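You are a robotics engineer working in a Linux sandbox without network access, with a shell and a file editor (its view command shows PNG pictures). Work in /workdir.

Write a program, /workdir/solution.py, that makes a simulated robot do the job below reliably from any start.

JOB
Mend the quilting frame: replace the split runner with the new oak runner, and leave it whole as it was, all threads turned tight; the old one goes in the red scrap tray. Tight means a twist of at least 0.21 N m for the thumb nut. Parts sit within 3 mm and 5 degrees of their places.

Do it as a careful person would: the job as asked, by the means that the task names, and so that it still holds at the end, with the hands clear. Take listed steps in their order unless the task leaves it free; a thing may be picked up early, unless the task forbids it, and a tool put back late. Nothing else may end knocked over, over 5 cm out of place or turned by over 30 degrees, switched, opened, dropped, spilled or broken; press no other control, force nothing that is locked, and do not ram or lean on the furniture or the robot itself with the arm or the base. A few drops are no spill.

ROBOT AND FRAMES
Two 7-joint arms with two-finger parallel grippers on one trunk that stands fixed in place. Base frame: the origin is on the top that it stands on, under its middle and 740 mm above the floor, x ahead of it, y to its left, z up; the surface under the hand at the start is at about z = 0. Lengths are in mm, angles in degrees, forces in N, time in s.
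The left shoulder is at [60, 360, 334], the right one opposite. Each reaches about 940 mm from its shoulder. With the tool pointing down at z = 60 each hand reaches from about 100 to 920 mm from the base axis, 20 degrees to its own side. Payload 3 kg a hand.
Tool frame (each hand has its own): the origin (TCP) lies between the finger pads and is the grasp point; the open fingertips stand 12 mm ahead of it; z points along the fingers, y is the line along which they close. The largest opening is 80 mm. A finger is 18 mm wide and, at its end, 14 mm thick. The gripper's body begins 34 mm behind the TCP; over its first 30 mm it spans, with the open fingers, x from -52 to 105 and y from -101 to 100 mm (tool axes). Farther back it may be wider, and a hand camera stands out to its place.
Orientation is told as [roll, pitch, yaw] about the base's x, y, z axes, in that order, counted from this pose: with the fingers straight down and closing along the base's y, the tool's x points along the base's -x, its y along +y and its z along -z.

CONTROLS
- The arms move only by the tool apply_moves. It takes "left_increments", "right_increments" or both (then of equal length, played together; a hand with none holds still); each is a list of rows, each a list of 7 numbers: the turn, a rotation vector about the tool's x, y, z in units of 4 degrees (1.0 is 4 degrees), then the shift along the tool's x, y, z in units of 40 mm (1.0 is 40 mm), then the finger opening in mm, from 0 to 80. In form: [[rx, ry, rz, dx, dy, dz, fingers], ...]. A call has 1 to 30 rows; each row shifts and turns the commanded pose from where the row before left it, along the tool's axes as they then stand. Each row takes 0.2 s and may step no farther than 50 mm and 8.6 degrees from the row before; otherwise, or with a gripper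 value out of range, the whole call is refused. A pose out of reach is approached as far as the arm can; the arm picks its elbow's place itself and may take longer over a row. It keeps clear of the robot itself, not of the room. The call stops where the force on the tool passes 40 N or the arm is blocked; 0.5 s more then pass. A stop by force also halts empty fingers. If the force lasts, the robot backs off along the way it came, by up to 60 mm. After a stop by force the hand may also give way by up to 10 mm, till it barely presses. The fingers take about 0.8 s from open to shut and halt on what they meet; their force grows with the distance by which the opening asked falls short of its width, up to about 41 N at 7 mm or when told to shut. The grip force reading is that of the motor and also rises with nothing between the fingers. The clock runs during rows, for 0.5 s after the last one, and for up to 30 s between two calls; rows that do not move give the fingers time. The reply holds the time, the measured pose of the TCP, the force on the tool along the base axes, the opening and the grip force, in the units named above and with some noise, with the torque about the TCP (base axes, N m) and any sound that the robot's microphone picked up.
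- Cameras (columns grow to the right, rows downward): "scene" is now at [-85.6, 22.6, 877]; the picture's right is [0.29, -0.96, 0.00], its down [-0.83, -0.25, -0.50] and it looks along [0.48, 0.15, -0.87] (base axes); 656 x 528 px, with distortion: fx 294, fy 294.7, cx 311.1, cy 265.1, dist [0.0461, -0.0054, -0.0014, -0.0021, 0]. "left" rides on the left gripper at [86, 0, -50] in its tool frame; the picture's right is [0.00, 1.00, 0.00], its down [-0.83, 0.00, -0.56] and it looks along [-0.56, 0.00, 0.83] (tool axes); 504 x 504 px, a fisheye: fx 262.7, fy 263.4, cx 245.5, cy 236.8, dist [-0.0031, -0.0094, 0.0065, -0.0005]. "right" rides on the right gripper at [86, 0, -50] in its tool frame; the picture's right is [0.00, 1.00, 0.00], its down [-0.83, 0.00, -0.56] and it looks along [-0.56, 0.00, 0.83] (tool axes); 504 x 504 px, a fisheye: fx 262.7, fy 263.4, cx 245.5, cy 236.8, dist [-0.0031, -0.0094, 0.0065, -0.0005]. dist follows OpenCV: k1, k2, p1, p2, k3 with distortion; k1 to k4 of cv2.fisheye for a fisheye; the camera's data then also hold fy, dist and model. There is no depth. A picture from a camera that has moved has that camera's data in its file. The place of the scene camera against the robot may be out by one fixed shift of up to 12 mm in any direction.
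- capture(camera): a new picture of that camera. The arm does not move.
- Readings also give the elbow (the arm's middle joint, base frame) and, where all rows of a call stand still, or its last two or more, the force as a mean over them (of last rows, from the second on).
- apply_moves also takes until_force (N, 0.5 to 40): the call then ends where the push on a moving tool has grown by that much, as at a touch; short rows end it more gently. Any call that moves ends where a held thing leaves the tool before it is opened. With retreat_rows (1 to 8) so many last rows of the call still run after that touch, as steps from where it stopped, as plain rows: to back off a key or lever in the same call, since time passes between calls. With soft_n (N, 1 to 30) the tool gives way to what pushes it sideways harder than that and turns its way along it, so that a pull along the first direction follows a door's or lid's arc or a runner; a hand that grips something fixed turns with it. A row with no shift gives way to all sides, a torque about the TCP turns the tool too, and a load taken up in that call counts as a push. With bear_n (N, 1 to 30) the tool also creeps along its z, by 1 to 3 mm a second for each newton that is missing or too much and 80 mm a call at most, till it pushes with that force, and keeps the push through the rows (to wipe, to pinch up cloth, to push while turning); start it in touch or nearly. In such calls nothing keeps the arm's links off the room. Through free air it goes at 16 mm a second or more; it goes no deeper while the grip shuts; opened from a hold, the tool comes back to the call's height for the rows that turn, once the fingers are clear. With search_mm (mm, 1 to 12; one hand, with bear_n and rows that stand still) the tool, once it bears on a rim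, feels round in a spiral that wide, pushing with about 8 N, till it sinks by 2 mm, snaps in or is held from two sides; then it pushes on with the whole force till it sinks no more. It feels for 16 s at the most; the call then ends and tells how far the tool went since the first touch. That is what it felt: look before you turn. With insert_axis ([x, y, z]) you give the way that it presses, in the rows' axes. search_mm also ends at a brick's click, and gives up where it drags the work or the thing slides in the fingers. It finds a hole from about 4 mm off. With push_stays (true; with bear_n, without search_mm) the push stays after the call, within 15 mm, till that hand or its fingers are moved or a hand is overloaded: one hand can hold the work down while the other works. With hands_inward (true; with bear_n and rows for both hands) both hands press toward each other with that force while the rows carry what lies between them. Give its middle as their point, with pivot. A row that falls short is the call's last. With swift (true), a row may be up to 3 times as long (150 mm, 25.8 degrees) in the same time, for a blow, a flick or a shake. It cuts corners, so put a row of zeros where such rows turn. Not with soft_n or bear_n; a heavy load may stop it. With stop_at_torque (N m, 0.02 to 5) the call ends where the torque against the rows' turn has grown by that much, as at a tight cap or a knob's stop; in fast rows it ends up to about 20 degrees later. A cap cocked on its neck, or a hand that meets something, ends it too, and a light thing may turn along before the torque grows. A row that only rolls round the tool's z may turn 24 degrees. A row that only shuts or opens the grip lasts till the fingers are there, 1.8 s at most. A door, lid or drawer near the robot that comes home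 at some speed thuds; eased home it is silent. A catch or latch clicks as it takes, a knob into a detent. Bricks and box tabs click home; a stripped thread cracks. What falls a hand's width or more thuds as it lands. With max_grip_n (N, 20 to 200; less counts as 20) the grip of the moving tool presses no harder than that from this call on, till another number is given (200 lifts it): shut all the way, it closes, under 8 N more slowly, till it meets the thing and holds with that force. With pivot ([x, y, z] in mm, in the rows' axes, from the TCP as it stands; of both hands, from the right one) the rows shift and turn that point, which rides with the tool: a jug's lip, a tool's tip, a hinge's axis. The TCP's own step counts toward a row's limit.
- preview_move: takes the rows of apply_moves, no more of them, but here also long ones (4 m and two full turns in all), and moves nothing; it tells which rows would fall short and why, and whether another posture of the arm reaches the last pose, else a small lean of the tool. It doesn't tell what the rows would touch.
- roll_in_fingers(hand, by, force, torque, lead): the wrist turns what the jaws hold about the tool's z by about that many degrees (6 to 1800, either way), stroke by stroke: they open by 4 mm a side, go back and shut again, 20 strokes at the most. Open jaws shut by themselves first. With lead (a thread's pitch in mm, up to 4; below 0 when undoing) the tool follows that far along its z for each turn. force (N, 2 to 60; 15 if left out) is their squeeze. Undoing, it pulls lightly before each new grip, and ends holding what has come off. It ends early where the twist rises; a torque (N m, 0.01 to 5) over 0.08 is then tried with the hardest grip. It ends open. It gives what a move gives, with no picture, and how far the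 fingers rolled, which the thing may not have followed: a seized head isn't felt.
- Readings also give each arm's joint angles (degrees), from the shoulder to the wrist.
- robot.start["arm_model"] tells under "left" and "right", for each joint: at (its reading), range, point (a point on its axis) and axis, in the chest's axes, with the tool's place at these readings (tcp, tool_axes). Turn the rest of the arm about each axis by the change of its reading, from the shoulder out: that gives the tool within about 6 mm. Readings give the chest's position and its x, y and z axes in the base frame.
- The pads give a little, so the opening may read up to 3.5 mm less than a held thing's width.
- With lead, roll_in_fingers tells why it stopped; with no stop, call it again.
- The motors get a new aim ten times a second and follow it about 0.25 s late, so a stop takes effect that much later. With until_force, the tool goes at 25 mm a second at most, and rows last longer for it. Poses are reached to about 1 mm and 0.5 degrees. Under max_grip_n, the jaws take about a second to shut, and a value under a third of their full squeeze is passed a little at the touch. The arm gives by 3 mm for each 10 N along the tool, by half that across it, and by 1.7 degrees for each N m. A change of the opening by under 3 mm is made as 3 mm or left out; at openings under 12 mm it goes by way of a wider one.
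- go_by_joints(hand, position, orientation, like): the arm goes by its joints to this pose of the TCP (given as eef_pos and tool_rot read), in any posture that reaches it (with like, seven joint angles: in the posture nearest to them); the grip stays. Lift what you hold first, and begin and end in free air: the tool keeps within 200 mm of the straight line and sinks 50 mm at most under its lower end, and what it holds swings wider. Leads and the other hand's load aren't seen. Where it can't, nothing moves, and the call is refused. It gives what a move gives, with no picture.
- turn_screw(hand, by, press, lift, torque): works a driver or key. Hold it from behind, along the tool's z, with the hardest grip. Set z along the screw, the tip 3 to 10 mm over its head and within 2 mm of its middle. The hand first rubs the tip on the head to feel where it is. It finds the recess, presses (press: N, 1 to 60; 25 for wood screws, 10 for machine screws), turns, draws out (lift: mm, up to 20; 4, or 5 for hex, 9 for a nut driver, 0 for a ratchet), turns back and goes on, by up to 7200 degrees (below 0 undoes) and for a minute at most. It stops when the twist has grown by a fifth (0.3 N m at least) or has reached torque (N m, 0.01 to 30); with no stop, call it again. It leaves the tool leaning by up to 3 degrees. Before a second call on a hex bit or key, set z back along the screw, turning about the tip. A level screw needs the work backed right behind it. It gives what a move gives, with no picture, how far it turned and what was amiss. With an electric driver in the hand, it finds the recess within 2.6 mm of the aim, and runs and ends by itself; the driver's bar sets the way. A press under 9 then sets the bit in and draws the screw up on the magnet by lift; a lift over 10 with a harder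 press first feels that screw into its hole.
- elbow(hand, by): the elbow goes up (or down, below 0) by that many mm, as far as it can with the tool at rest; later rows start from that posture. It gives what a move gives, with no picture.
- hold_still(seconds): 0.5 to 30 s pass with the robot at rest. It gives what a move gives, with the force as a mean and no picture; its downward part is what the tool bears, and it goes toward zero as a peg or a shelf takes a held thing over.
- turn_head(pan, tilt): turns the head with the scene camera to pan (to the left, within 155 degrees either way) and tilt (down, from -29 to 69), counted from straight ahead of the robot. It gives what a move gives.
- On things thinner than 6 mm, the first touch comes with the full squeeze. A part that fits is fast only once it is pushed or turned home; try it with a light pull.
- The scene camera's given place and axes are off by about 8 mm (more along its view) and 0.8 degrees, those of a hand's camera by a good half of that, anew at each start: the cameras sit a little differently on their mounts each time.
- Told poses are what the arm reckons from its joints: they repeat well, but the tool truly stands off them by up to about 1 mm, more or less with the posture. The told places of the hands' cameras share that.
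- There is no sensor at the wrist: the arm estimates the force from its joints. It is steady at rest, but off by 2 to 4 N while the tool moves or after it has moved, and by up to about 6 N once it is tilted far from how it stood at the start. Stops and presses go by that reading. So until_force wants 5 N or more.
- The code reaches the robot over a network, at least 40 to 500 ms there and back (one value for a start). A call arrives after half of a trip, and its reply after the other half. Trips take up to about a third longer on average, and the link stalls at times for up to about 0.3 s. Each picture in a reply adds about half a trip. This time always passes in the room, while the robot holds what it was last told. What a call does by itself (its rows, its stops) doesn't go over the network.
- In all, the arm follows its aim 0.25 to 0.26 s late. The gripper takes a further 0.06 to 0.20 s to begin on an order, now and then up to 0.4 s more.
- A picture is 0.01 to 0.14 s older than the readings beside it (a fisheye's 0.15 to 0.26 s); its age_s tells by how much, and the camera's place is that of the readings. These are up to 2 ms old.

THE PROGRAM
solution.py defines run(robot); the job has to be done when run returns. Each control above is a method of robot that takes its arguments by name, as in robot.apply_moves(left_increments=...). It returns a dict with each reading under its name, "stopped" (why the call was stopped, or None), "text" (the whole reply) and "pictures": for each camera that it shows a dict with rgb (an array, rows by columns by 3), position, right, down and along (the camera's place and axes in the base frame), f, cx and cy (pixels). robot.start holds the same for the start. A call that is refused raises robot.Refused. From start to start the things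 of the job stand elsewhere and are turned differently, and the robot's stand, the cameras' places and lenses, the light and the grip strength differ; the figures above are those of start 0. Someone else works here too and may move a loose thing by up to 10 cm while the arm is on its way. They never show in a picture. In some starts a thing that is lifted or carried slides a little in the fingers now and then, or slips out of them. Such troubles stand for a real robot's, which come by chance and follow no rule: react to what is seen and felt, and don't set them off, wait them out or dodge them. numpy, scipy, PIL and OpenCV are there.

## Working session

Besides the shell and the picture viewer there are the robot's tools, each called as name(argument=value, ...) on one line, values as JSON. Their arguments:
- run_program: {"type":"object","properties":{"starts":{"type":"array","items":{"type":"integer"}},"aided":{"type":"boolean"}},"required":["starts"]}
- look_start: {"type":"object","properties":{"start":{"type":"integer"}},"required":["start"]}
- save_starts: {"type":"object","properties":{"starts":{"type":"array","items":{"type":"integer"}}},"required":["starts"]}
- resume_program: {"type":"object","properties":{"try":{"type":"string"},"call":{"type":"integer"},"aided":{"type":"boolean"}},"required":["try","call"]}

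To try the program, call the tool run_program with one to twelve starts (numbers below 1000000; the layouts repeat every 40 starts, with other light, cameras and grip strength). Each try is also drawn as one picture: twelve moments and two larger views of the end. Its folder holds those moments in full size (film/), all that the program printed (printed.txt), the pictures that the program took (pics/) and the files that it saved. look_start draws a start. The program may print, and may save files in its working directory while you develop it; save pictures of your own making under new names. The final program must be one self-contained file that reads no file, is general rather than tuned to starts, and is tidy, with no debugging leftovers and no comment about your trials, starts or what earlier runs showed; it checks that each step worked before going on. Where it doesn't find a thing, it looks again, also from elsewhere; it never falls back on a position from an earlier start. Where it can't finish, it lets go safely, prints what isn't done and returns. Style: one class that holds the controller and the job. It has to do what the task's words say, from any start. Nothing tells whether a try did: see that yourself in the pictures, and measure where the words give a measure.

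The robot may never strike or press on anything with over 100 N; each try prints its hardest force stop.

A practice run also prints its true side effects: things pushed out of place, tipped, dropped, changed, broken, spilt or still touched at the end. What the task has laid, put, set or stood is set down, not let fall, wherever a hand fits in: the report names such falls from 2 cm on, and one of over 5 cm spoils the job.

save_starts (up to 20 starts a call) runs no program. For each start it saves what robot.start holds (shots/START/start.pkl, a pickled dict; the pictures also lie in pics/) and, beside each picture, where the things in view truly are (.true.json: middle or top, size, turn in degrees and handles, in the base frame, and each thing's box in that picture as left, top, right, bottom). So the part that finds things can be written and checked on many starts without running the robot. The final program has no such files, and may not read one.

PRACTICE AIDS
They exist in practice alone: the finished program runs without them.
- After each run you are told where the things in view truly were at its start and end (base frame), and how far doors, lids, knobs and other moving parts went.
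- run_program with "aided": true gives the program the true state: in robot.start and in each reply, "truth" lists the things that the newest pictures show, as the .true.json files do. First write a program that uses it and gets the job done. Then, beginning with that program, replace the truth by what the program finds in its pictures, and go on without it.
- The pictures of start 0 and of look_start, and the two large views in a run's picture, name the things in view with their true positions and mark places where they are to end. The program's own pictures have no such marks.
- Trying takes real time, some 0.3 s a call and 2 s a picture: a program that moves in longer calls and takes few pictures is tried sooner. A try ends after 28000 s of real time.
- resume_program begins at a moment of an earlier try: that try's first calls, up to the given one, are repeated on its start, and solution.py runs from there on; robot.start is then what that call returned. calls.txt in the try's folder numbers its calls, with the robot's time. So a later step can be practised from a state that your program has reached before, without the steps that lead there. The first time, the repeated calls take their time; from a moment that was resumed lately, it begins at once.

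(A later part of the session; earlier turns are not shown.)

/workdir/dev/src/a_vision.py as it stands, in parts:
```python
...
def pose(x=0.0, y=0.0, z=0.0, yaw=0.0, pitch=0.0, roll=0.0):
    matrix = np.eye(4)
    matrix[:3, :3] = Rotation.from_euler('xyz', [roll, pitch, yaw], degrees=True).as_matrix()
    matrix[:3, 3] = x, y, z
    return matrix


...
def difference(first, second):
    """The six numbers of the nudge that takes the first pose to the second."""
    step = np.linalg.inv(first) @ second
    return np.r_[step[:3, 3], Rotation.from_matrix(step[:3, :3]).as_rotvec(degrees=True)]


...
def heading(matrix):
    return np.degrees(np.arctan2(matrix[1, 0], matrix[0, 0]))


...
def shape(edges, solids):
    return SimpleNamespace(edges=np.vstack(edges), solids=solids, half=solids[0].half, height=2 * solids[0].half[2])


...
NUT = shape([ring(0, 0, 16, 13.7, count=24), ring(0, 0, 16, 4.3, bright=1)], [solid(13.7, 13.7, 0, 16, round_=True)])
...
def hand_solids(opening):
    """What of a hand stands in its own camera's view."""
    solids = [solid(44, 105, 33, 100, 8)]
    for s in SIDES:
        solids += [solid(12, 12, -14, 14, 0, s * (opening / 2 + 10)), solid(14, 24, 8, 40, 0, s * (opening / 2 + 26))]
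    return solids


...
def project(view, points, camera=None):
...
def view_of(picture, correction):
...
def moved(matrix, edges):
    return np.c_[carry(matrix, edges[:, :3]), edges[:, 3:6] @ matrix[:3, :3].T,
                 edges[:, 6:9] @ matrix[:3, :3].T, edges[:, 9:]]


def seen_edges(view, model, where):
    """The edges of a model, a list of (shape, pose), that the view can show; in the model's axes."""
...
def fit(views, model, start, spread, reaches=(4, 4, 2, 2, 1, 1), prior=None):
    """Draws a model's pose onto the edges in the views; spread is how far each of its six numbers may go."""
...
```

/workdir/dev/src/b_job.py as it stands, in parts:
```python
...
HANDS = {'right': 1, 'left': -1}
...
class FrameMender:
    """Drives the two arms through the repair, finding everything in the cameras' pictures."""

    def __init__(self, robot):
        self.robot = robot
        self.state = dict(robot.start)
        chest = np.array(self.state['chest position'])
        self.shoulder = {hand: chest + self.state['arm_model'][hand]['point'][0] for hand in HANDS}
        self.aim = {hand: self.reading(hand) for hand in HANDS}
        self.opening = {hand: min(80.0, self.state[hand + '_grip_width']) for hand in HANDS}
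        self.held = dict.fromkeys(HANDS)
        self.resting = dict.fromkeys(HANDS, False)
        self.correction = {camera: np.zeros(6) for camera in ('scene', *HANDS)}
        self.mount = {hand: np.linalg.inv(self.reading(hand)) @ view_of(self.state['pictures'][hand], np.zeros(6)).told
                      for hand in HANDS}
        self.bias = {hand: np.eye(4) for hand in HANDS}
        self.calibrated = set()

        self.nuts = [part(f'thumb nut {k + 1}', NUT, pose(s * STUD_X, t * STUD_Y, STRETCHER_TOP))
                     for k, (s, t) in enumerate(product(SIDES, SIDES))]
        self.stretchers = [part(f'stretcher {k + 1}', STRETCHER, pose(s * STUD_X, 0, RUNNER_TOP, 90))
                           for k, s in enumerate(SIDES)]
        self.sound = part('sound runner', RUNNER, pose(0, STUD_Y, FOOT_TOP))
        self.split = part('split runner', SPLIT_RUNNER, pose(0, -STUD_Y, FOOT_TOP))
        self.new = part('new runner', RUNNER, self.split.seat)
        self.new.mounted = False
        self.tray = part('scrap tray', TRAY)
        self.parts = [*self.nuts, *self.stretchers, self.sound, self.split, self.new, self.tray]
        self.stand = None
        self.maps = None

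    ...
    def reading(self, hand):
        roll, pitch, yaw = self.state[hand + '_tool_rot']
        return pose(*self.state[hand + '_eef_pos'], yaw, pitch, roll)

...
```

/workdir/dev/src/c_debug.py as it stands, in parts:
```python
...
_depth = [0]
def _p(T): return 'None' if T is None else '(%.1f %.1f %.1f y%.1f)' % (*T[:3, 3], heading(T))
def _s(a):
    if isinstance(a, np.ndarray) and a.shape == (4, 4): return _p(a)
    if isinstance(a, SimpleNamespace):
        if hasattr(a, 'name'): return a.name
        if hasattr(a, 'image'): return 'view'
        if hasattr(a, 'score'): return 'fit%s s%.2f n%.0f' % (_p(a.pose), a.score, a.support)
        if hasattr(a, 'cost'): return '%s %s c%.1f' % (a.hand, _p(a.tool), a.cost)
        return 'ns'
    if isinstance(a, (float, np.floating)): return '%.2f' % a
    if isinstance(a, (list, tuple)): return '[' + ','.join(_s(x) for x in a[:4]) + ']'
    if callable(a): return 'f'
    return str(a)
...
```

View /workdir/runs/008_start43/film.png

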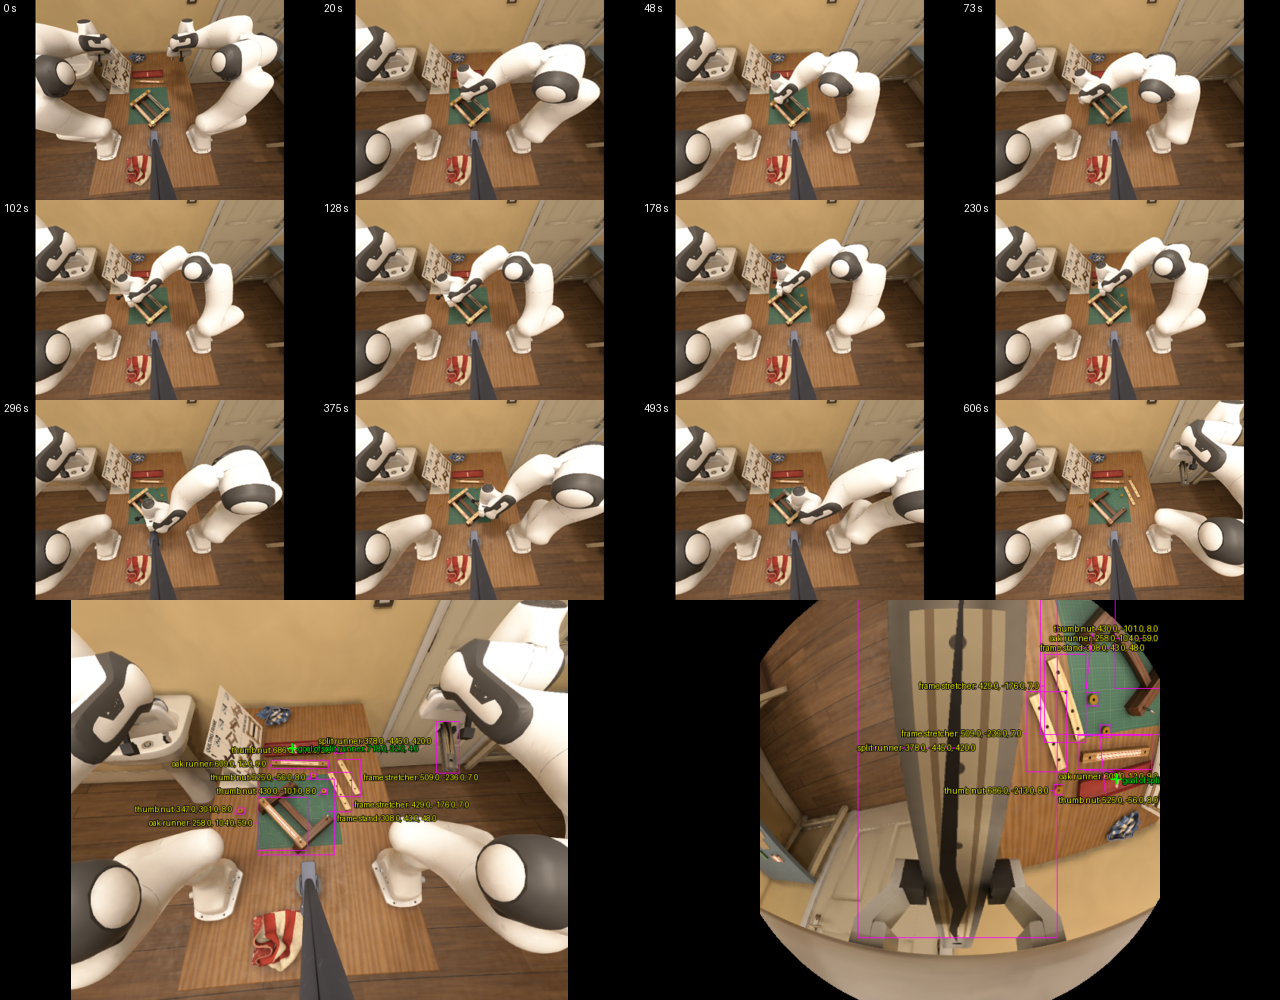

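```bash
cd /workdir/dev; cat viz.py; cat > rp.py <<'EOF'
"""replay helpers: R = Run('008_start43'); R.view(55); R.mender(55)"""
import pickle, glob, numpy as np, cv2, types, sys
from types import SimpleNamespace
src = open('/workdir/dev/src/a_vision.py').read() + open('/workdir/dev/src/b_job.py').read()
ns = {}
exec(compile(src, 'sol', 'exec'), ns)
globals().update({k: v for k, v in ns.items() if not k.startswith('__')})
np.set_printoptions(precision=2, suppress=True, linewidth=200)
def P(T): return 'None' if T is None else '(%.1f %.1f %.1f y%.1f)' % (*T[:3, 3], heading(T))
def F(r): return 'fit%s s%.2f n%.0f' % (P(r.pose), r.score, r.support)
class Run:
    def __init__(s, name):
        s.dir = '/workdir/runs/' + name
        s.log = pickle.load(open(s.dir + '/log.pkl', 'rb'))
        s.calls = s.log['calls']
    def captures(s, cam=None):
        return [i + 1 for i, c in enumerate(s.calls) if c[0] == 'capture' and (cam is None or c[1]['camera'] == cam)]
    def state(s, n):
        st = dict(s.log['start'])
        for c in s.calls[:n]: st.update(c[2])
        return st
    def pic(s, n):
        name, k, d, snap = s.calls[n - 1]
        p = dict(d['pictures'][k['camera']]); p['rgb'] = cv2.imdecode(p['rgb'], 1)
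        return k['camera'], p
    def mender(s, n):
        """a FrameMender in the state of capture call n (1-based), and the view"""
        m = FrameMender(SimpleNamespace(start=s.log['start']))
        m.state = s.state(n)
        name, k, d, snap = s.calls[n - 1]
        m.stand = snap['stand']; m.correction = dict(snap['corr']); m.mount = dict(snap['mount'])
        for t, v in zip(m.parts, snap['parts']):
            vars(t).update(v)
        cam, p = s.pic(n)
        view = view_of(p, m.correction[cam])
        m.calibrated = {h for h in HANDS if m.correction[h].any()}
        if s.log.get('maps'): m.maps = SimpleNamespace(**s.log['maps'])
        if cam != 'scene':
            view.hand = view.told @ np.linalg.inv(m.mount[cam])
            m.bias[cam] = np.linalg.inv(m.reading(cam)) @ view.hand
            view.blocks = [(hand_solids(m.state[cam + '_grip_width']), view.hand)]
            for t in m.parts:
                if t.grip is not None:
                    m.held[cam] = t
        view.name = cam
        return m, view
def draw(view, items=(), scale=2, crop=None):
    img = cv2.resize(view.lens['rgb'], None, fx=scale, fy=scale, interpolation=cv2.INTER_CUBIC)[..., ::-1].copy()
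    cols = [(0, 255, 0), (255, 0, 255), (255, 255, 0), (0, 255, 255)]
    for (model, where), col in zip(items, cols):
        e = moved(where, seen_edges(view, model, where))
        for u, v in project(view, e[:, :3]):
            cv2.circle(img, (int(((u + .5) * scale - .5) * 16), int(((v + .5) * scale - .5) * 16)), 16, col, -1, cv2.LINE_AA, 4)
    if crop: img = img[crop[1] * scale:crop[3] * scale, crop[0] * scale:crop[2] * scale]
    return img
def label(img, t):
    cv2.putText(img, str(t), (4, 16), cv2.FONT_HERSHEY_SIMPLEX, 0.55, (0, 0, 0), 3); cv2.putText(img, str(t), (4, 16), cv2.FONT_HERSHEY_SIMPLEX, 0.55, (255, 255, 255), 1); return img
def sheet(imgs, cols, path='/workdir/dev/out.png'):
    h = max(i.shape[0] for i in imgs); w = max(i.shape[1] for i in imgs)
    imgs = [np.pad(i, ((0, h - i.shape[0]), (0, w - i.shape[1]), (0, 0))) for i in imgs]
    while len(imgs) % cols: imgs.append(np.zeros_like(imgs[0]))
    cv2.imwrite(path, np.vstack([np.hstack(imgs[i:i + cols]) for i in range(0, len(imgs), cols)]))
ONE = lambda form: [(form, np.eye(4))]
EOF
cat > t1.py <<'EOF'
from rp import *
R = Run('008_start43'); ims = []
for n in (55, 60, 86, 91, 117, 122, 148, 153):
    m, v = R.mender(n); t = m.held[v.name]
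    ims.append(label(draw(v, [], 2, (140, 260, 360, 460)), n))
sheet(ims, 4)
for n in range(42, 63):
    name, k, d, _ = R.calls[n - 1]
    if name != 'capture': print(n, name, d['time_s'], d['right_eef_pos'], d['right_tool_rot'], d['right_contact_force'], d['right_ft_torque'], d['right_grip_width'], d['right_grasp_force'], d['right_joint angles'][6], d['stopped'])
EOF
python3 t1.py
```

```text
import cv2,numpy as np
def overlay(ns,view,model,where,sc=2,reach=1,txt=''):
    im=cv2.resize(np.ascontiguousarray(view.lens['rgb'][:,:,::-1]),None,fx=sc,fy=sc,interpolation=cv2.INTER_CUBIC)
    m=ns['match'](view,model,where,reach); p=ns['project'](view,ns['carry'](where,m.points)); e=((p-m.pixels)*m.normal).sum(1)
    for a,ee,w,d in zip(p,e,m.weight,m.due):
        col=(0,255,0) if abs(ee)<.6 and w>.3*d else (0,0,255) if w>.3*d else (255,128,0)
        cv2.circle(im,tuple(np.round(((a+.5)*sc-.5)*16).astype(int)),16,col,-1,cv2.LINE_AA,4)
    cv2.putText(im,txt,(5,im.shape[0]-8),0,.6,(0,255,255),2)
    return im
42 apply_moves 77.6 [356.6, 183.0, 97.3] [0.0, 0.1, 60.1] [-1.9, -1.1, 1.6] [0.13, -0.01, 0.14] 44.1 0.1 2.1 None
43 apply_moves 82.6 [356.6, 183.1, 98.0] [0.0, 0.0, -100.6] [-3.5, -1.7, -2.9] [0.17, -0.01, 0.03] 26.5 43.4 -175.6 None
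44 apply_moves 89.0 [356.6, 181.7, 99.5] [0.0, -0.1, -79.3] [-3.7, -2.7, 1.2] [-0.01, -0.23, -0.04] 26.9 43.2 -195.1 None
45 apply_moves 95.3 [356.3, 182.9, 100.4] [0.0, 0.0, -77.4] [-3.7, -0.3, -1.5] [0.13, -0.11, -0.12] 26.9 43.0 -196.9 None
46 apply_moves 101.7 [357.0, 182.5, 101.2] [0.1, 0.1, -77.5] [-3.4, 0.8, -1.9] [0.07, -0.19, 0.01] 26.9 42.9 -197.1 None
47 apply_moves 108.5 [356.0, 183.2, 102.9] [0.0, 0.0, -77.0] [-5.0, -2.3, -1.0] [0.09, -0.08, -0.01] 26.9 42.5 -197.6 None
48 apply_moves 114.9 [356.4, 182.8, 103.8] [0.1, -0.4, -77.1] [-4.3, -3.4, -0.7] [0.03, -0.16, -0.03] 26.9 42.7 -197.6 None
49 apply_moves 121.5 [356.4, 183.0, 105.1] [0.0, 0.1, -77.5] [-3.4, -0.1, -1.1] [-0.13, -0.13, 0.03] 27.3 42.7 -197.3 None
50 apply_moves 128.0 [356.9, 182.9, 106.3] [0.2, 0.0, -77.5] [-1.7, 0.2, -0.3] [0.13, -0.14, 0.02] 26.9 42.9 -197.5 None
51 apply_moves 134.4 [357.2, 183.0, 107.5] [0.0, -0.1, -77.5] [-4.3, 1.0, -0.7] [-0.07, -0.16, -0.13] 26.9 43.3 -197.5 None
52 apply_moves 141.1 [357.0, 183.4, 109.0] [0.0, 0.0, -77.7] [-0.9, -0.2, -1.1] [0.17, -0.02, 0.02] 26.9 42.3 -197.9 None
53 apply_moves 147.8 [357.4, 183.0, 109.1] [-0.1, 0.2, -77.4] [-2.1, 0.3, 1.1] [-0.01, -0.02, 0.0] 26.9 43.1 -198.1 None
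54 apply_moves 148.6 [357.3, 183.0, 109.1] [-0.2, 0.2, -77.6] [-0.7, 0.3, 0.0] [-0.05, -0.05, 0.01] 26.9 43.0 -198.0 None
56 apply_moves 150.0 [357.3, 182.8, 119.1] [-0.2, 0.2, -77.6] [-0.6, -0.1, -2.4] [0.17, 0.01, -0.13] 26.9 42.7 -198.5 None
57 apply_moves 150.9 [357.1, 182.5, 150.7] [-0.2, 0.2, -77.6] [-1.0, 1.0, -3.1] [0.01, 0.04, -0.19] 26.9 43.3 -200.0 None
58 go_by_joints 155.0 [429.1, -96.1, 150.1] [0.0, 0.1, 100.6] [-2.0, 1.8, -0.3] [-0.07, -0.1, -0.06] 26.9 43.1 -64.2 None
59 apply_moves 155.8 [429.1, -96.1, 149.9] [0.0, 0.1, 100.7] [-2.1, 1.8, -0.4] [-0.07, -0.13, -0.07] 26.9 42.9 -64.3 None
61 apply_moves 157.8 [430.2, -99.8, 49.3] [0.0, 3.2, 100.7] [-1.3, 1.0, 0.2] [0.08, -0.09, 0.13] 26.9 42.8 -53.7 None
62 apply_moves 160.8 [430.4, -99.7, 19.8] [0.1, 3.2, 100.7] [-1.0, -0.2, -0.3] [0.17, -0.07, 0.07] 26.9 43.0 -52.0 stopped in row 12 (right hand): the force on the tool changed by as much as was asked; the commanded pose now lies on the row's line, as far along as the tool got
```

View /workdir/dev/out.png

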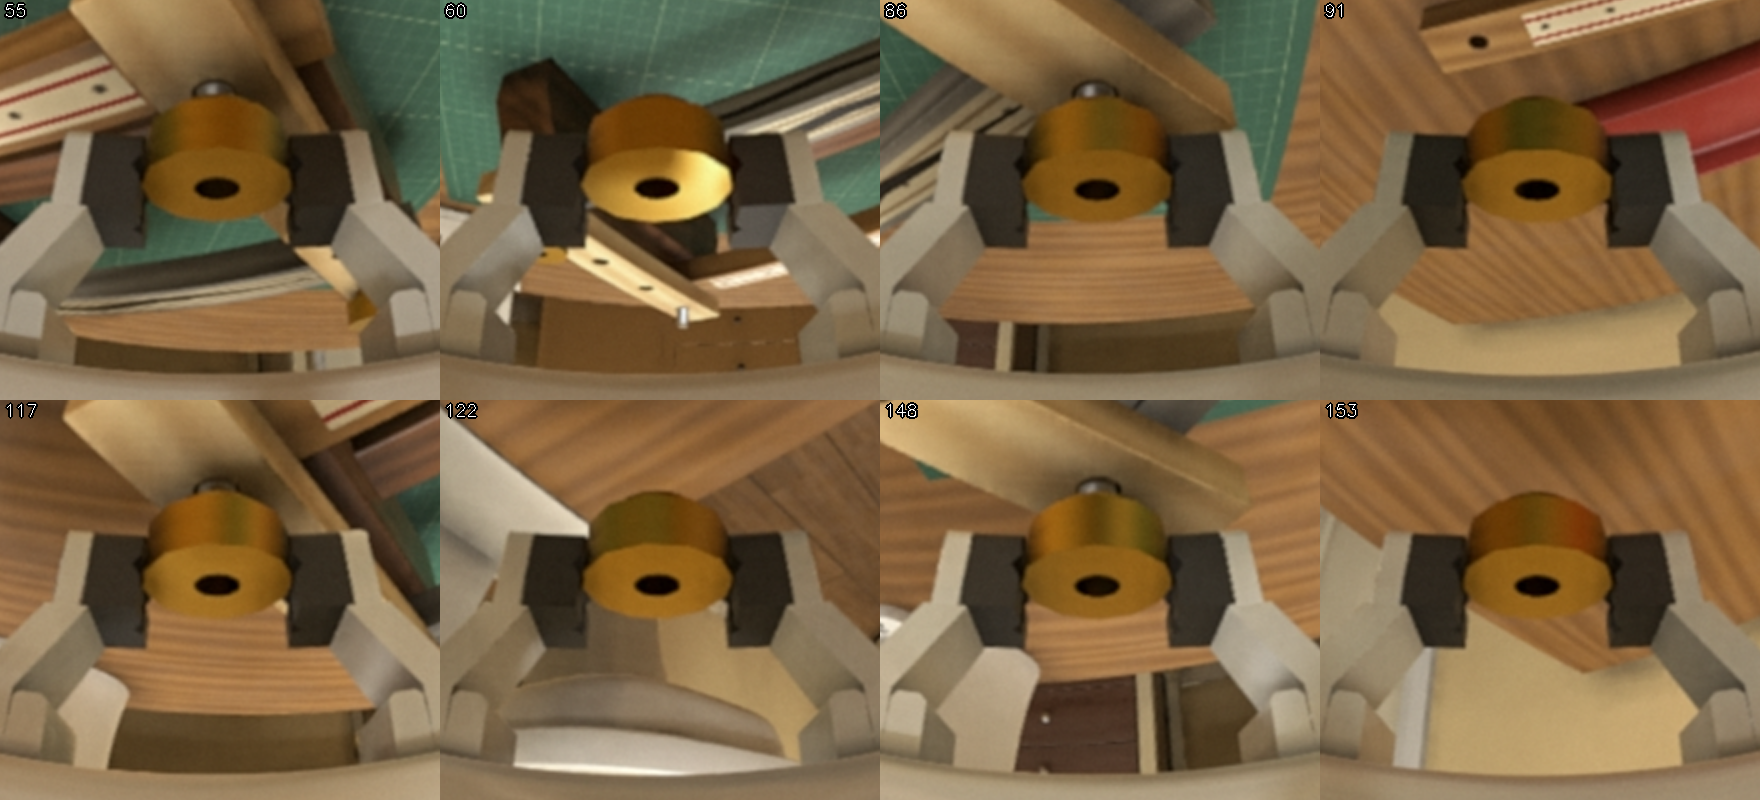

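```bash
cd /workdir/dev; cat > t1.py <<'EOF'
from rp import *
R = Run('008_start43'); ims = []
for n in (55, 60, 86, 91, 117, 122, 148, 153):
    m, v = R.mender(n); t = m.held[v.name]
    res = []
    for z in (-17, -18, -19, -20, -21):
        r = fit([v], ONE(NUT), v.hand @ pose(z=z), (0.3, 1, 3, .1, .1, 1), (2, 2, 1, 0.5, 0.5))
        res.append(r)
    r = max(res, key=lambda r: r.score)
    print(n, [ '%.1f:%.2f' % ((np.linalg.inv(v.hand) @ r.pose)[2, 3], r.score) for r in res], difference(v.hand, r.pose), P(v.hand))
    ims.append(label(draw(v, [(ONE(NUT), r.pose)], 4, (195, 290, 305, 390)), n))
sheet(ims, 4)
EOF
python3 t1.py; grep -n "follow\|unscrew" ../runs/008_start4[016]/printed.txt | grep -v runner | cut -c1-200
```

```text
55 ['-19.5:0.77', '-19.5:0.77', '-19.6:0.77', '-19.6:0.78', '-19.6:0.78'] [  0.     0.04 -19.57  -0.    -0.     0.  ] (356.7 183.2 108.9 y-77.6)
60 ['-19.5:0.76', '-19.5:0.77', '-19.5:0.77', '-19.5:0.78', '-19.5:0.77'] [ -0.02   0.22 -19.52  -0.    -0.01  -0.  ] (428.7 -95.8 150.1 y100.7)
86 ['-19.2:0.76', '-19.2:0.75', '-19.2:0.76', '-19.2:0.76', '-19.2:0.76'] [  0.02   0.16 -19.25  -0.     0.     0.  ] (454.5 62.6 108.9 y-97.1)
91 ['-19.3:0.76', '-19.3:0.76', '-19.3:0.76', '-19.3:0.76', '-19.3:0.75'] [ -0.01   0.19 -19.28   0.    -0.     0.  ] (529.3 -53.5 149.9 y-24.2)
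117 ['-16.8:0.07', '-20.4:0.68', '-20.4:0.68', '-20.4:0.67', '-20.4:0.67'] [ -0.01   0.14 -20.37   0.    -0.     0.  ] (161.5 24.9 109.4 y-83.3)
122 ['-20.3:0.82', '-20.3:0.82', '-20.3:0.82', '-20.3:0.82', '-20.3:0.82'] [ -0.03   0.12 -20.32  -0.    -0.01  -0.  ] (346.1 305.3 150.2 y51.3)
148 ['-17.8:0.07', '-20.1:0.78', '-20.1:0.78', '-20.1:0.78', '-20.1:0.77'] [ -0.01   0.21 -20.09   0.    -0.     0.  ] (259.5 -95.8 109.5 y-107.0)
153 ['-20.1:0.71', '-20.1:0.72', '-20.2:0.71', '-20.2:0.72', '-20.2:0.71'] [ -0.     0.13 -20.14  -0.     0.     0.  ] (690.3 -213.4 149.9 y-34.2)
../runs/008_start40/printed.txt:52:  169.1 #64    unscrew left -> None (409.0 196.6 109.5 y77.9) F[-0.9, -1.3, -1.2] w26.4
../runs/008_start40/printed.txt:53:  170.1 #66    follow view thumb nut 1 -> None [ -0.58   0.24 -17.29  -0.    -0.05  -0.  ] looks [ -0.05   0.3  -18.61   0.    -0.2   -0.  ]
../runs/008_start40/printed.txt:56:  179.0 #71    follow view thumb nut 1 -> None [  1.26   0.21 -18.42   0.05  -0.07   0.  ] looks [  1.78   0.28 -19.74   0.05  -0.21   0.  ]
../runs/008_start40/printed.txt:76:  315.0 #117   unscrew right -> None (302.3 308.8 108.9 y-72.0) F[1.1, 0.9, 3.1] w27.1
../runs/008_start40/printed.txt:77:  316.0 #119   follow view thumb nut 2 -> None [ -0.15   0.08 -17.04  -0.    -0.01  -0.  ] looks [  0.77   0.08 -19.72  -0.04   0.01  -0.  ]
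../runs/008_start40/printed.txt:80:  322.9 #124   follow view thumb nut 2 -> None [ -0.15   0.08 -17.04  -0.    -0.01  -0.  ] looks [  0.77   0.08 -19.72  -0.04   0.01  -0.  ]
../runs/008_start40/printed.txt:93:  424.6 #153   unscrew left -> None (591.3 367.4 109.2 y113.4) F[-0.6, -1.8, 0.6] w26.4
../runs/008_start40/printed.txt:94:  425.5 #155   follow view thumb nut 3 -> None [ -0.35   0.34 -17.05  -0.    -0.03  -0.  ] looks [ -0.2    0.2  -18.66  -0.07   0.16  -0.  ]
../runs/008_start40/printed.txt:97:  434.3 #160   follow view thumb nut 3 -> None [ -0.35   0.34 -17.05  -0.    -0.03  -0.  ] looks [ -0.2    0.2  -18.66  -0.07   0.16  -0.  ]
../runs/008_start40/printed.txt:110:  529.9 #184   unscrew left -> None (483.7 481.0 110.2 y126.4) F[0.2, -0.4, 0.4] w26.4
../runs/008_start40/printed.txt:111:  531.7 #186   follow view thumb nut 4 -> None [ -0.13   0.42 -17.66  -0.    -0.01  -0.  ] looks [  0.89   0.26 -19.52  -0.    -2.18  -0.  ]
../runs/008_start40/printed.txt:114:  540.1 #191   follow view thumb nut 4 -> None [  0.47   0.41 -18.84   0.03   2.27   0.  ] looks [  1.42   0.25 -20.74   0.03   0.1    0.  ]
../runs/008_start40/printed.txt:127:  562.9 #207   follow view stretcher 1 -> None [  0.18   0.3  -15.23  -0.08  -0.04   0.01] looks [  0.19   0.28 -15.22  -0.14  -0.05   0.01]
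../runs/008_start40/printed.txt:130:  569.5 #212   follow view stretcher 1 -> None [  0.18   0.3  -15.23  -0.08  -0.04   0.01] looks [  0.19   0.28 -15.22  -0.14  -0.05   0.01]
../runs/008_start40/printed.txt:143:  596.3 #232   follow view stretcher 2 -> None [ -0.72   0.28 -13.96   0.23  -0.21  -0.21] looks [ -0.73   0.28 -13.93   0.22  -0.23  -0.21]
../runs/008_start40/printed.txt:146:  604.7 #237   follow view stretcher 2 -> None [ -0.53   0.26 -14.06   0.32  -0.01  -0.17] looks [ -0.53   0.27 -14.03   0.32  -0.03  -0.17]
../runs/008_start41/printed.txt:34:  117.6 #37    unscrew right -> None (475.3 -199.5 109.6 y-132.1) F[1.0, 1.1, -0.3] w26.8
../runs/008_start41/printed.txt:35:  118.3 #39    follow view thumb nut 1 -> None [ -0.05  -0.1  -17.66   0.    -0.    -0.  ] looks [  0.4   -0.08 -18.06   0.01   0.8   -0.  ]
../runs/008_start41/printed.txt:38:  127.5 #44    follow view thumb nut 1 -> None [  1.96  -0.22 -21.08   0.07  -1.83   0.01] looks [  2.42  -0.2  -21.47   0.08  -1.02   0.01]
../runs/008_start41/printed.txt:51:  217.8 #72    unscrew right -> None (368.1 -313.7 109.2 y-144.6) F[0.4, 0.8, 0.1] w26.4
../runs/008_start41/printed.txt:52:  218.5 #74    follow view thumb nut 2 -> None [ -0.06  -2.68 -17.59   0.    -0.    -0.  ] looks [ -0.66  -2.99 -17.75   0.02   0.66   0.  ]
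../runs/008_start41/printed.txt:55:  227.6 #79    follow view thumb nut 2 -> None [  5.57  -0.04 -22.85  -0.15  -2.98  -0.01] looks [  4.99  -0.35 -23.04  -0.13  -2.31  -0.01]
../runs/008_start41/printed.txt:68:  318.1 #103   unscrew right -> None (291.4 -29.7 108.8 y-102.5) F[0.2, 0.3, 0.0] w27.0
../runs/008_start41/printed.txt:69:  318.8 #105   follow view thumb nut 3 -> None [ -0.04  -0.15 -17.01  -0.    -0.    -0.  ] looks [ -0.25   0.03 -17.35  -0.01   0.69  -0.  ]
../runs/008_start41/printed.txt:72:  326.6 #110   follow view thumb nut 3 -> None [  1.71  -0.28 -20.01  -0.05  -1.52  -0.  ] looks [  1.51  -0.1  -20.36  -0.07  -0.83  -0.  ]
../runs/008_start41/printed.txt:106:  497.3 #180   unscrew left -> None (187.9 -144.2 109.5 y38.0) F[-0.9, 0.4, 0.2] w26.6
../runs/008_start41/printed.txt:107:  498.1 #182   follow view thumb nut 4 -> None [ -0.05  -0.02 -16.93  -0.    -0.    -0.  ] looks [ -0.79   0.33 -18.88   0.08   0.48   0.  ]
../runs/008_start41/printed.txt:110:  503.8 #187   follow view thumb nut 4 -> None [  1.55  -0.14 -17.85  -0.04  -0.84  -0.  ] looks [  0.84   0.21 -19.8    0.05  -0.35   0.  ]
../runs/008_start41/printed.txt:123:  528.7 #208   follow view stretcher 1 -> None [  0.25  -0.08 -15.4   -0.01  -0.29  -0.05] looks [  0.25  -0.08 -15.34   0.06  -0.34  -0.06]
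../runs/008_start41/printed.txt:126:  534.6 #213   follow view stretcher 1 -> None [  0.51  -0.08 -18.74   0.     0.     0.04] looks [  0.51  -0.08 -18.68   0.07  -0.05   0.03]
../runs/008_start41/printed.txt:139:  557.5 #233   follow view stretcher 2 -> None [ -0.55  -0.11 -15.43  -0.05  -0.32   0.3 ] looks [ -0.58  -0.11 -15.36  -0.06  -0.37   0.3 ]
../runs/008_start41/printed.txt:156:  582.1 #257   follow view stretcher 2 -> None [  0.11  -0.07 -16.07   0.03  -0.12  -0.04] looks [  0.16  -0.08 -16.11  -0.05  -0.2   -0.02]
../runs/008_start41/printed.txt:159:  587.9 #262   follow view stretcher 2 -> None [  0.6   -0.13 -16.39   0.05  -0.32  -0.16] looks [  0.66  -0.14 -16.43  -0.02  -0.4   -0.14]
../runs/008_start46/printed.txt:50:  150.6 #60    unscrew right -> None (411.3 -54.1 108.7 y-101.0) F[1.3, 0.3, -1.3] w26.6
../runs/008_start46/printed.txt:51:  151.4 #62    follow view thumb nut 1 -> None [ -0.2   -0.18 -16.81   0.    -0.02  -0.  ] looks [ -0.22  -0.04 -18.47  -0.06  -1.21  -0.  ]
../runs/008_start46/printed.txt:54:  161.3 #67    follow view thumb nut 1 -> None [ -0.2   -0.18 -16.81   0.    -0.02  -0.  ] looks [ -0.22  -0.04 -18.47  -0.06  -1.21  -0.  ]
../runs/008_start46/printed.txt:67:  252.6 #95    unscrew right -> None (350.3 -197.6 108.6 y-129.9) F[0.0, -2.8, 0.5] w26.6
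../runs/008_start46/printed.txt:68:  253.4 #97    follow view thumb nut 2 -> None [ -0.04   3.21 -16.25  -0.01  -0.     0.01] looks [ -0.8    4.07 -16.06  -0.01  -1.68   0.01]
../runs/008_start46/printed.txt:71:  263.2 #102   follow view thumb nut 2 -> None [  2.74  -0.55 -20.41   0.27   0.34   0.03] looks [  1.98   0.31 -20.21   0.27  -1.34   0.04]
../runs/008_start46/printed.txt:84:  355.1 #130   unscrew right -> None (180.0 43.2 108.9 y-79.0) F[1.3, 0.6, 0.8] w27.2
../runs/008_start46/printed.txt:85:  355.9 #132   follow view thumb nut 3 -> None [ -0.09  -0.65 -16.93   0.    -0.    -0.  ] looks [  0.44  -0.09 -18.67  -0.04  -2.72   0.  ]
../runs/008_start46/printed.txt:88:  365.1 #137   follow view thumb nut 3 -> None [  1.06  -0.41 -18.35   0.06   1.99   0.  ] looks [  1.52   0.14 -20.11   0.02  -0.73   0.  ]
../runs/008_start46/printed.txt:108:  483.0 #177   unscrew left -> None (119.7 -101.0 109.8 y25.6) F[-1.3, 2.1, -1.3] w26.6
../runs/008_start46/printed.txt:109:  483.8 #179   follow view thumb nut 4 -> None [ -0.17   0.32 -17.48  -0.    -0.01  -0.  ] looks [  0.52   0.06 -17.21   0.01   0.26  -0.  ]
../runs/008_start46/printed.txt:112:  491.8 #184   follow view thumb nut 4 -> None [  1.49   0.66 -21.29   0.02  -1.44   0.  ] looks [  2.18   0.4  -21.01   0.04  -1.17   0.  ]
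../runs/008_start46/printed.txt:125:  511.7 #200   follow view stretcher 1 -> None [  0.29  -0.3  -14.38   0.11   0.18   0.03] looks [  0.28  -0.33 -14.39  -0.03   0.2    0.03]
../runs/008_start46/printed.txt:128:  518.3 #205   follow view stretcher 1 -> None [  0.29  -0.3  -14.38   0.11   0.18   0.03] looks [  0.28  -0.33 -14.39  -0.03   0.2    0.03]
../runs/008_start46/printed.txt:141:  543.0 #224   follow view stretcher 2 -> None [ -0.65  -0.03 -14.28  -0.25  -0.23  -0.04] looks [ -0.66  -0.01 -14.27  -0.13  -0.26  -0.03]
../runs/008_start46/printed.txt:144:  550.8 #229   follow view stretcher 2 -> None [ -0.65  -0.03 -14.28  -0.25  -0.23  -0.04] looks [ -0.66  -0.01 -14.27  -0.13  -0.26  -0.03]
```

View /workdir/dev/out.png

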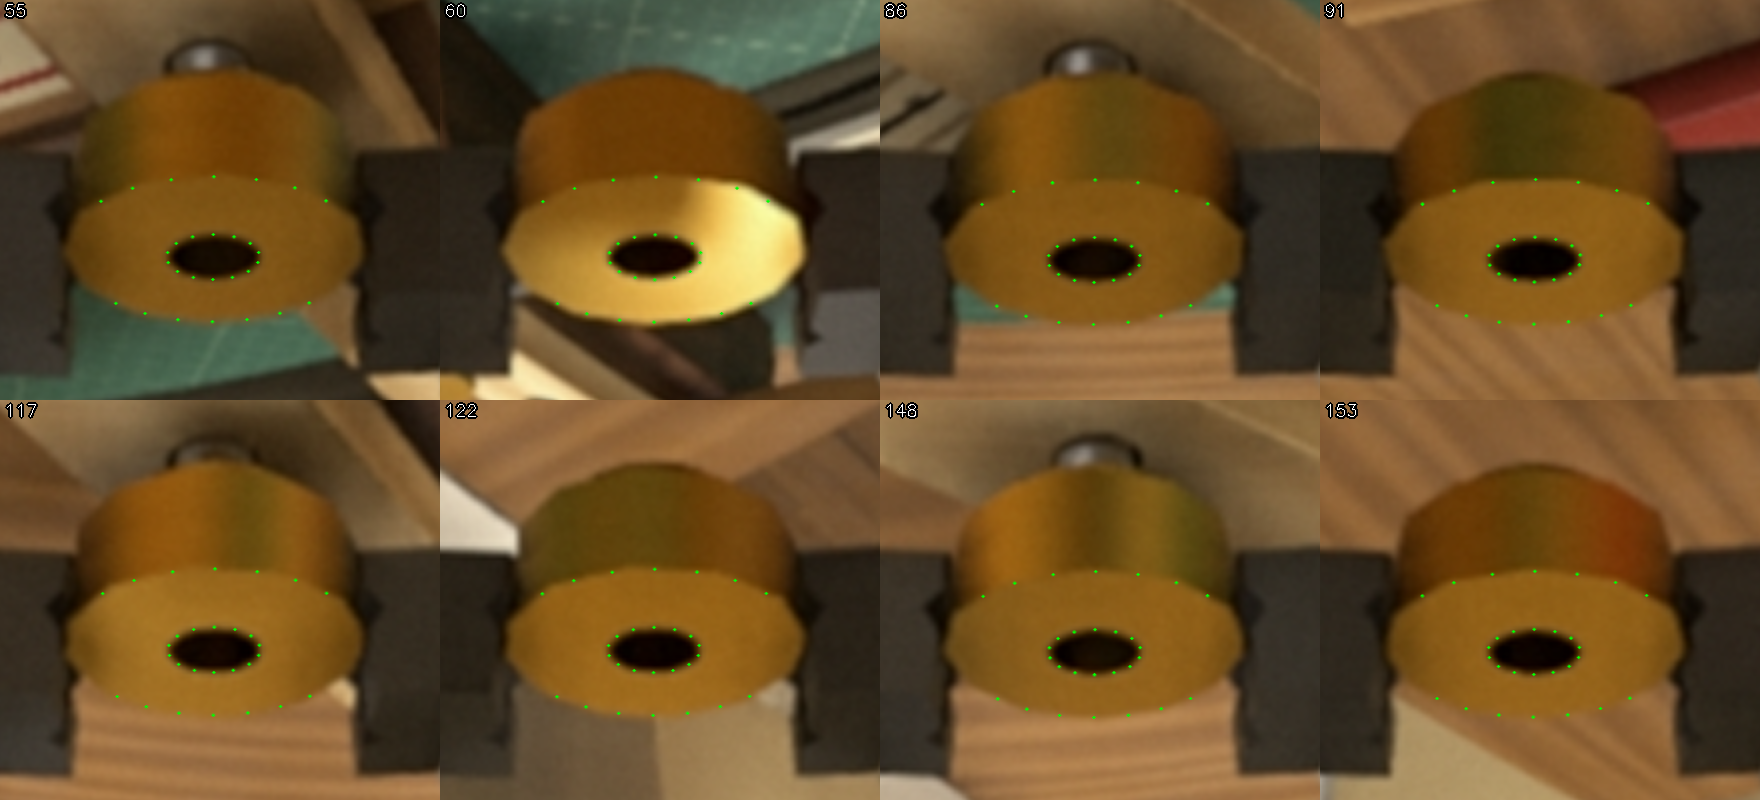

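```bash
cd /workdir/dev; cat > t1.py <<'EOF'
from rp import *
for name, ns_ in (('008_start40', (66, 119, 155, 186)), ('008_start41', (39, 74, 105, 182)), ('008_start46', (62, 97, 132, 179)), ('008_start44', (102, 139))):
  R = Run(name)
  for n in ns_:
    m, v = R.mender(n); t = m.held[v.name]
    res = [fit([v], ONE(NUT), v.hand @ pose(z=z), (0.3, 1, 3, .1, .1, 1), (2, 2, 1, 0.5, 0.5)) for z in (-17, -19, -21)]
    r = max(res, key=lambda r: r.score)
    print(name, n, '%.2f' % r.score, difference(v.hand, r.pose), P(v.hand), 'nut bottom %.1f' % r.pose[2, 3], 'stand z %.1f' % m.stand[2, 3])
EOF
python3 t1.py; sed -n 118,175p ../runs/008_start41/printed.txt | cut -c1-190; ls ../runs/008_start41; grep -n "92\|free" /workdir/runs/00[4-7]*/printed.txt | head -20
```

```text
008_start40 66 0.77 [  0.01   0.19 -18.67  -0.    -0.     0.  ] (409.1 195.4 109.0 y77.7) nut bottom 90.3 stand z 0.3
008_start40 119 0.79 [  0.02   0.11 -19.22  -0.     0.     0.  ] (302.7 310.0 109.0 y-72.0) nut bottom 89.8 stand z -0.1
008_start40 155 0.71 [  0.02   0.09 -18.79  -0.     0.     0.  ] (591.5 365.9 109.0 y113.2) nut bottom 90.2 stand z 0.2
008_start40 186 0.75 [  0.01   0.28 -19.84  -0.     0.     0.  ] (485.1 479.8 109.9 y126.4) nut bottom 90.1 stand z 0.6
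008_start41 39 0.77 [ -0.01  -0.06 -20.13  -0.     0.     0.  ] (476.5 -200.4 109.7 y-132.0) nut bottom 89.6 stand z -0.0
008_start41 74 0.66 [ -0.02  -0.01 -20.27  -0.     0.     0.  ] (369.9 -314.4 109.9 y-144.8) nut bottom 89.6 stand z -0.4
008_start41 105 0.70 [ -0.02  -0.03 -19.61   0.    -0.     0.  ] (293.0 -31.0 109.1 y-102.6) nut bottom 89.5 stand z -0.2
008_start41 182 0.81 [  0.01   0.23 -19.35   0.     0.     0.  ] (186.7 -144.5 109.3 y37.8) nut bottom 90.0 stand z 0.6
008_start46 62 0.85 [  0.02  -0.   -19.05  -0.     0.     0.  ] (409.4 -53.8 108.9 y-101.3) nut bottom 89.8 stand z -0.0
008_start46 97 0.78 [ -0.01   0.02 -19.2    0.    -0.    -0.  ] (349.2 -197.7 108.6 y-130.0) nut bottom 89.4 stand z 0.3
008_start46 132 0.78 [  0.01  -0.01 -19.28   0.    -0.     0.  ] (179.1 43.2 108.7 y-79.2) nut bottom 89.5 stand z -0.0
008_start46 179 0.86 [  0.01   0.25 -19.81  -0.     0.     0.  ] (121.1 -100.5 109.9 y25.6) nut bottom 90.1 stand z 0.3
008_start44 102 0.73 [ -0.01   0.01 -19.43  -0.     0.     0.  ] (407.2 7.1 109.1 y-114.5) nut bottom 89.7 stand z 0.1
008_start44 139 0.76 [  0.     0.09 -19.94  -0.    -0.     0.  ] (134.4 116.5 109.5 y-58.0) nut bottom 89.6 stand z 0.3
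  511.6 #193  >take stretcher 1 spot
  519.8 #199   see_frame view -> True (331.3 -173.0 -0.3 y-42.8)
  519.8 #199   see_mounted view stretcher 1 -> fit(423.2 -257.7 67.7 y47.2) s0.88 n162 
  524.7 #204   settle right (423.2 -257.7 98.7 y47.2) -> None [ 0.09  0.41  0.75 -0.01 -0.09 -0.14]
  526.4 #205   touch_down right 82.75 8.00 -> 83.50 (422.8 -257.8 83.5 y47.2) F[-0.5, 1.7, 2.6] w44.1
  528.7 #208   follow view stretcher 1 -> None [  0.25  -0.08 -15.4   -0.01  -0.29  -0.05] looks [  0.25  -0.08 -15.34   0.06  -0.34  -0.06]
  531.7 #210  take -> right 
  531.7 #210  >lay_down right spot
  534.6 #213   follow view stretcher 1 -> None [  0.51  -0.08 -18.74   0.     0.     0.04] looks [  0.51  -0.08 -18.68   0.07  -0.05   0.03]
  539.7 #215   touch_down right 12.74 -> 18.89 (472.5 7.2 18.9 y114.5) F[-1.4, 2.1, 3.3] w27.2
  540.7 #216   let_go right 0.00 -> None (472.4 7.2 18.9 y114.5) F[-0.6, 2.0, 1.5] w40.1
  542.6 #219    recognise view (472.4 7.7 0.0 y114.5) 40 2.00 40 [10,10,1.50,0.10] f -> fit(472.2 7.6 0.1 y114.6) s0.95 n177 
  542.6 #219   see_loose view stretcher 1 40 -> True 
  542.6 #219  lay_down -> True 
  542.6 #219 transfer -> None 
  542.6 #219 >transfer stretcher 2 spot
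  542.6 #219  >take stretcher 2 spot
  548.6 #224   see_frame view -> True (331.6 -172.9 -0.2 y-42.8)
  548.6 #224   see_mounted view stretcher 2 -> fit(240.0 -87.9 67.8 y47.2) s0.87 n161 
  553.8 #229   settle right (240.0 -87.9 98.8 y47.2) -> None [-0.19  0.12  0.16 -0.04 -0.29  0.21]
  555.5 #230   touch_down right 82.81 8.00 -> 83.55 (240.4 -87.6 83.5 y46.9) F[0.5, 0.0, 2.8] w44.1
  557.5 #233   follow view stretcher 2 -> None [ -0.55  -0.11 -15.43  -0.05  -0.32   0.3 ] looks [ -0.58  -0.11 -15.36  -0.06  -0.37   0.3 ]
  560.7 #235   !! apply_moves stopped in row 2 (right hand): the held thing left the tool; the commanded pose is now the measured one []
  562.0 #236   let_go right 0 -> None (240.3 -88.3 150.3 y46.9) F[0.2, 0.9, -0.7] w40.1
  562.0 #236  take -> None 
  562.0 #236  >take stretcher 2 spot
  564.1 #239    recognise view (239.8 -88.9 0.0 y47.2) 130 2.00 40 [10,10,1.50,0.10] f -> fit(360.4 29.3 0.2 y46.9) s0.32 n25 
  564.1 #239   see_loose view stretcher 2 -> False 
  564.1 #239   >sight stretcher 2
  566.7 #242     recognise view (239.8 -88.9 0.0 y47.2) 280 2.00 90 [10,10,1.50,0.10] f -> fit(493.4 -40.6 0.2 y114.6) s0.69 n131 
  566.7 #242    see_loose view stretcher 2 280 -> True 
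  566.7 #242   sight -> view 
  571.5 #246    recognise view (493.4 -40.6 0.2 y114.6) 130 2.00 40 [10,10,1.50,0.10] f -> fit(493.9 -40.2 0.9 y114.6) s0.65 n120 
  571.5 #246   see_loose view stretcher 2 -> True 
  574.7 #250    recognise view (493.9 -40.2 0.9 y114.6) 130 2.00 40 [10,10,1.50,0.10] f -> fit(493.7 -39.9 0.4 y114.6) s0.67 n124 
  574.7 #250   see_loose view stretcher 2 -> True 
  577.9 #253   settle right (493.7 -39.9 31.4 y114.6) -> None [-0.05  0.12  0.33  0.03  0.09  0.07]
  579.7 #254   touch_down right 15.41 8.00 -> 16.18 (493.7 -39.7 16.2 y114.5) F[-0.6, 0.9, 2.4] w44.1
  582.1 #257   follow view stretcher 2 -> None [  0.11  -0.07 -16.07   0.03  -0.12  -0.04] looks [  0.16  -0.08 -16.11  -0.05  -0.2   -0.02]
  584.8 #259  take -> right 
  584.8 #259  >lay_down right spot
  587.9 #262   follow view stretcher 2 -> None [  0.6   -0.13 -16.39   0.05  -0.32  -0.16] looks [  0.66  -0.14 -16.43  -0.02  -0.4   -0.14]
  592.8 #264   touch_down right 10.39 -> 16.18 (171.8 66.2 16.2 y92.3) F[-0.4, -0.4, 3.7] w27.2
  593.8 #265   let_go right 0.00 -> None (171.8 66.3 16.1 y92.3) F[-0.1, 0.1, 2.1] w40.1
  595.7 #268    recognise view (171.9 66.7 0.0 y92.1) 40 2.00 40 [10,10,1.50,0.10] f -> fit(171.8 66.2 -0.1 y92.4) s0.69 n128 
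  595.7 #268   see_loose view stretcher 2 40 -> True 
  595.7 #268  lay_down -> True 
  595.7 #268 transfer -> None 
  595.7 #268 >transfer split runner tray
  595.7 #268  >take split runner tray
solution.py:252: RuntimeWarning: invalid value encountered in sqrt
  merit = peak * np.sqrt(contrast[:, 1:-1]) * nearness
  605.5 #274   see_frame view -> True (331.3 -172.0 0.3 y-42.8)
  605.5 #274   see_mounted view split runner -> fit(278.3 -229.3 50.3 y-42.8) s0.83 n191 
  608.0 #278   see_frame view -> True (331.2 -172.1 0.1 y-42.8)
  608.0 #278   see_mounted view split runner -> fit(278.1 -229.2 50.1 y-42.8) s0.87 n192 
  612.6 #283   settle left (278.1 -229.2 85.1 y-42.8) -> None [-0.27 -1.14 -0.09 -0.01 -0.1   0.07]
  614.4 #284   touch_down left 69.14 8.00 -> 69.92 (279.0 -229.4 69.9 y-42.9) F[-0.2, -0.4, 1.5] w43.5
calls.txt
film
film.png
log.pkl
pics
printed.txt
solution.py
/workdir/runs/004_start2/printed.txt:105:move [ 497.5 -174.3  131.5] [0, 0, 0] -> t 192.6 [448.2, -174.6, 136.2] [-0.2, 0.2, -74.1] F [-0.9, -0.3, -1.2] T [-0.16, -0.19, 0.08] w 26.6 36.6 q [-66.2, 93.7, 92.0, 143.3, -90.3, 94.1, -208.8] None []
/workdir/runs/004_start2/printed.txt:106:move [ 640 -100  100] [0, 0, 0] -> t 193.6 [448.2, -174.5, 136.2] [-0.2, 0.2, -74.1] F [-1.0, -0.2, -1.2] T [-0.18, -0.19, 0.08] w 26.6 36.8 q [-66.2, 93.7, 92.0, 143.3, -90.3, 94.1, -208.8] None []
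/workdir/runs/004_start2/printed.txt:107:move [660   0 140] [0, 0, 0] -> t 194.5 [449.2, -174.6, 136.3] [-0.2, 0.2, -74.1] F [-0.8, -0.4, -0.7] T [-0.15, -0.18, -0.02] w 26.6 36.7 q [-66.0, 96.5, 92.4, 143.1, -91.7, 96.6, -209.0] None []
/workdir/runs/006_start2/printed.txt:30:[{'name': 'thumb nut', 'centre': [452.0, -168.0, 100.0], 'size': [28.0, 28.0, 16.0], 'yaw': -39.0, 'tilt': 0, 'foot_top_z': [92.0, 108.0]}]
/workdir/runs/006_start2/printed.txt:34:[{'name': 'thumb nut', 'centre': [452.0, -168.0, 100.0], 'size': [28.0, 28.0, 16.0], 'yaw': -124.0, 'tilt': 0, 'foot_top_z': [92.0, 108.0]}]
/workdir/runs/006_start2/printed.txt:38:[{'name': 'thumb nut', 'centre': [453.0, -168.0, 100.0], 'size': [28.0, 28.0, 16.0], 'yaw': 150.0, 'tilt': 0, 'foot_top_z': [92.0, 108.0]}]
/workdir/runs/006_start2/printed.txt:42:[{'name': 'thumb nut', 'centre': [453.0, -168.0, 100.0], 'size': [28.0, 28.0, 16.0], 'yaw': 65.0, 'tilt': 0, 'foot_top_z': [92.0, 108.0]}]
/workdir/runs/006_start2/printed.txt:82:move [232.4  28.5 150. ] [  0.    0.  -23.9] -> t 276.5 [232.4, 28.5, 151.0] [0.2, 0.0, -24.2] F [0.4, -0.8, 0.0] T -0.01 w 39.8 0.1 q [-63, 2, 128, 152, -3, 29, 92] None {}
/workdir/runs/006_start2/printed.txt:102:pull -> t 365.4 [233.1, 26.5, 111.3] [0.1, -0.1, -109.1] F [0.6, 0.7, -0.7] T -0.08 w 26.6 36.4 q [-74, -7, 142, 152, 10, 23, -192] None {}
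/workdir/runs/006_start2/printed.txt:108:pull -> t 382.3 [233.1, 26.9, 113.1] [0.0, -0.1, -109.1] F [-1.0, 0.5, -0.7] T 0.06 w 26.9 36.4 q [-74, -7, 142, 152, 10, 24, -192] None {}
/workdir/runs/007_start2/printed.txt:17:gj [479. -15. 150.] [0, 0, np.float64(84.5003456557928)] like [ 40.  15.   0. 129.   0.  36. -45.] -> t 34.9 [479.0, -15.5, 149.9] [-0.1, 0.0, 84.6] F [-0.8, 0.6, -1.1] T 0.04 w 80.0 0.2 q [41, 15, -2, 129, 1, 36, -46] None {}
/workdir/runs/007_start2/printed.txt:27:turn -2 -> t 45.6 [478.7, -15.4, 95.8] [0.1, 0.0, 92.3] F [0.0, 0.2, -0.5] T -0.08 w 26.7 37.3 q [39, 22, 1, 129, 0, 30, -53] None {}
/workdir/runs/007_start2/printed.txt:42:fingers 0 -> t 92.0 [478.4, -14.9, 95.0] [0.1, 0.0, 124.4] F [-0.3, 1.2, -0.7] T 0.14 w 26.9 36.7 q [22, 23, 16, 128, -13, 30, -76] None {}
```

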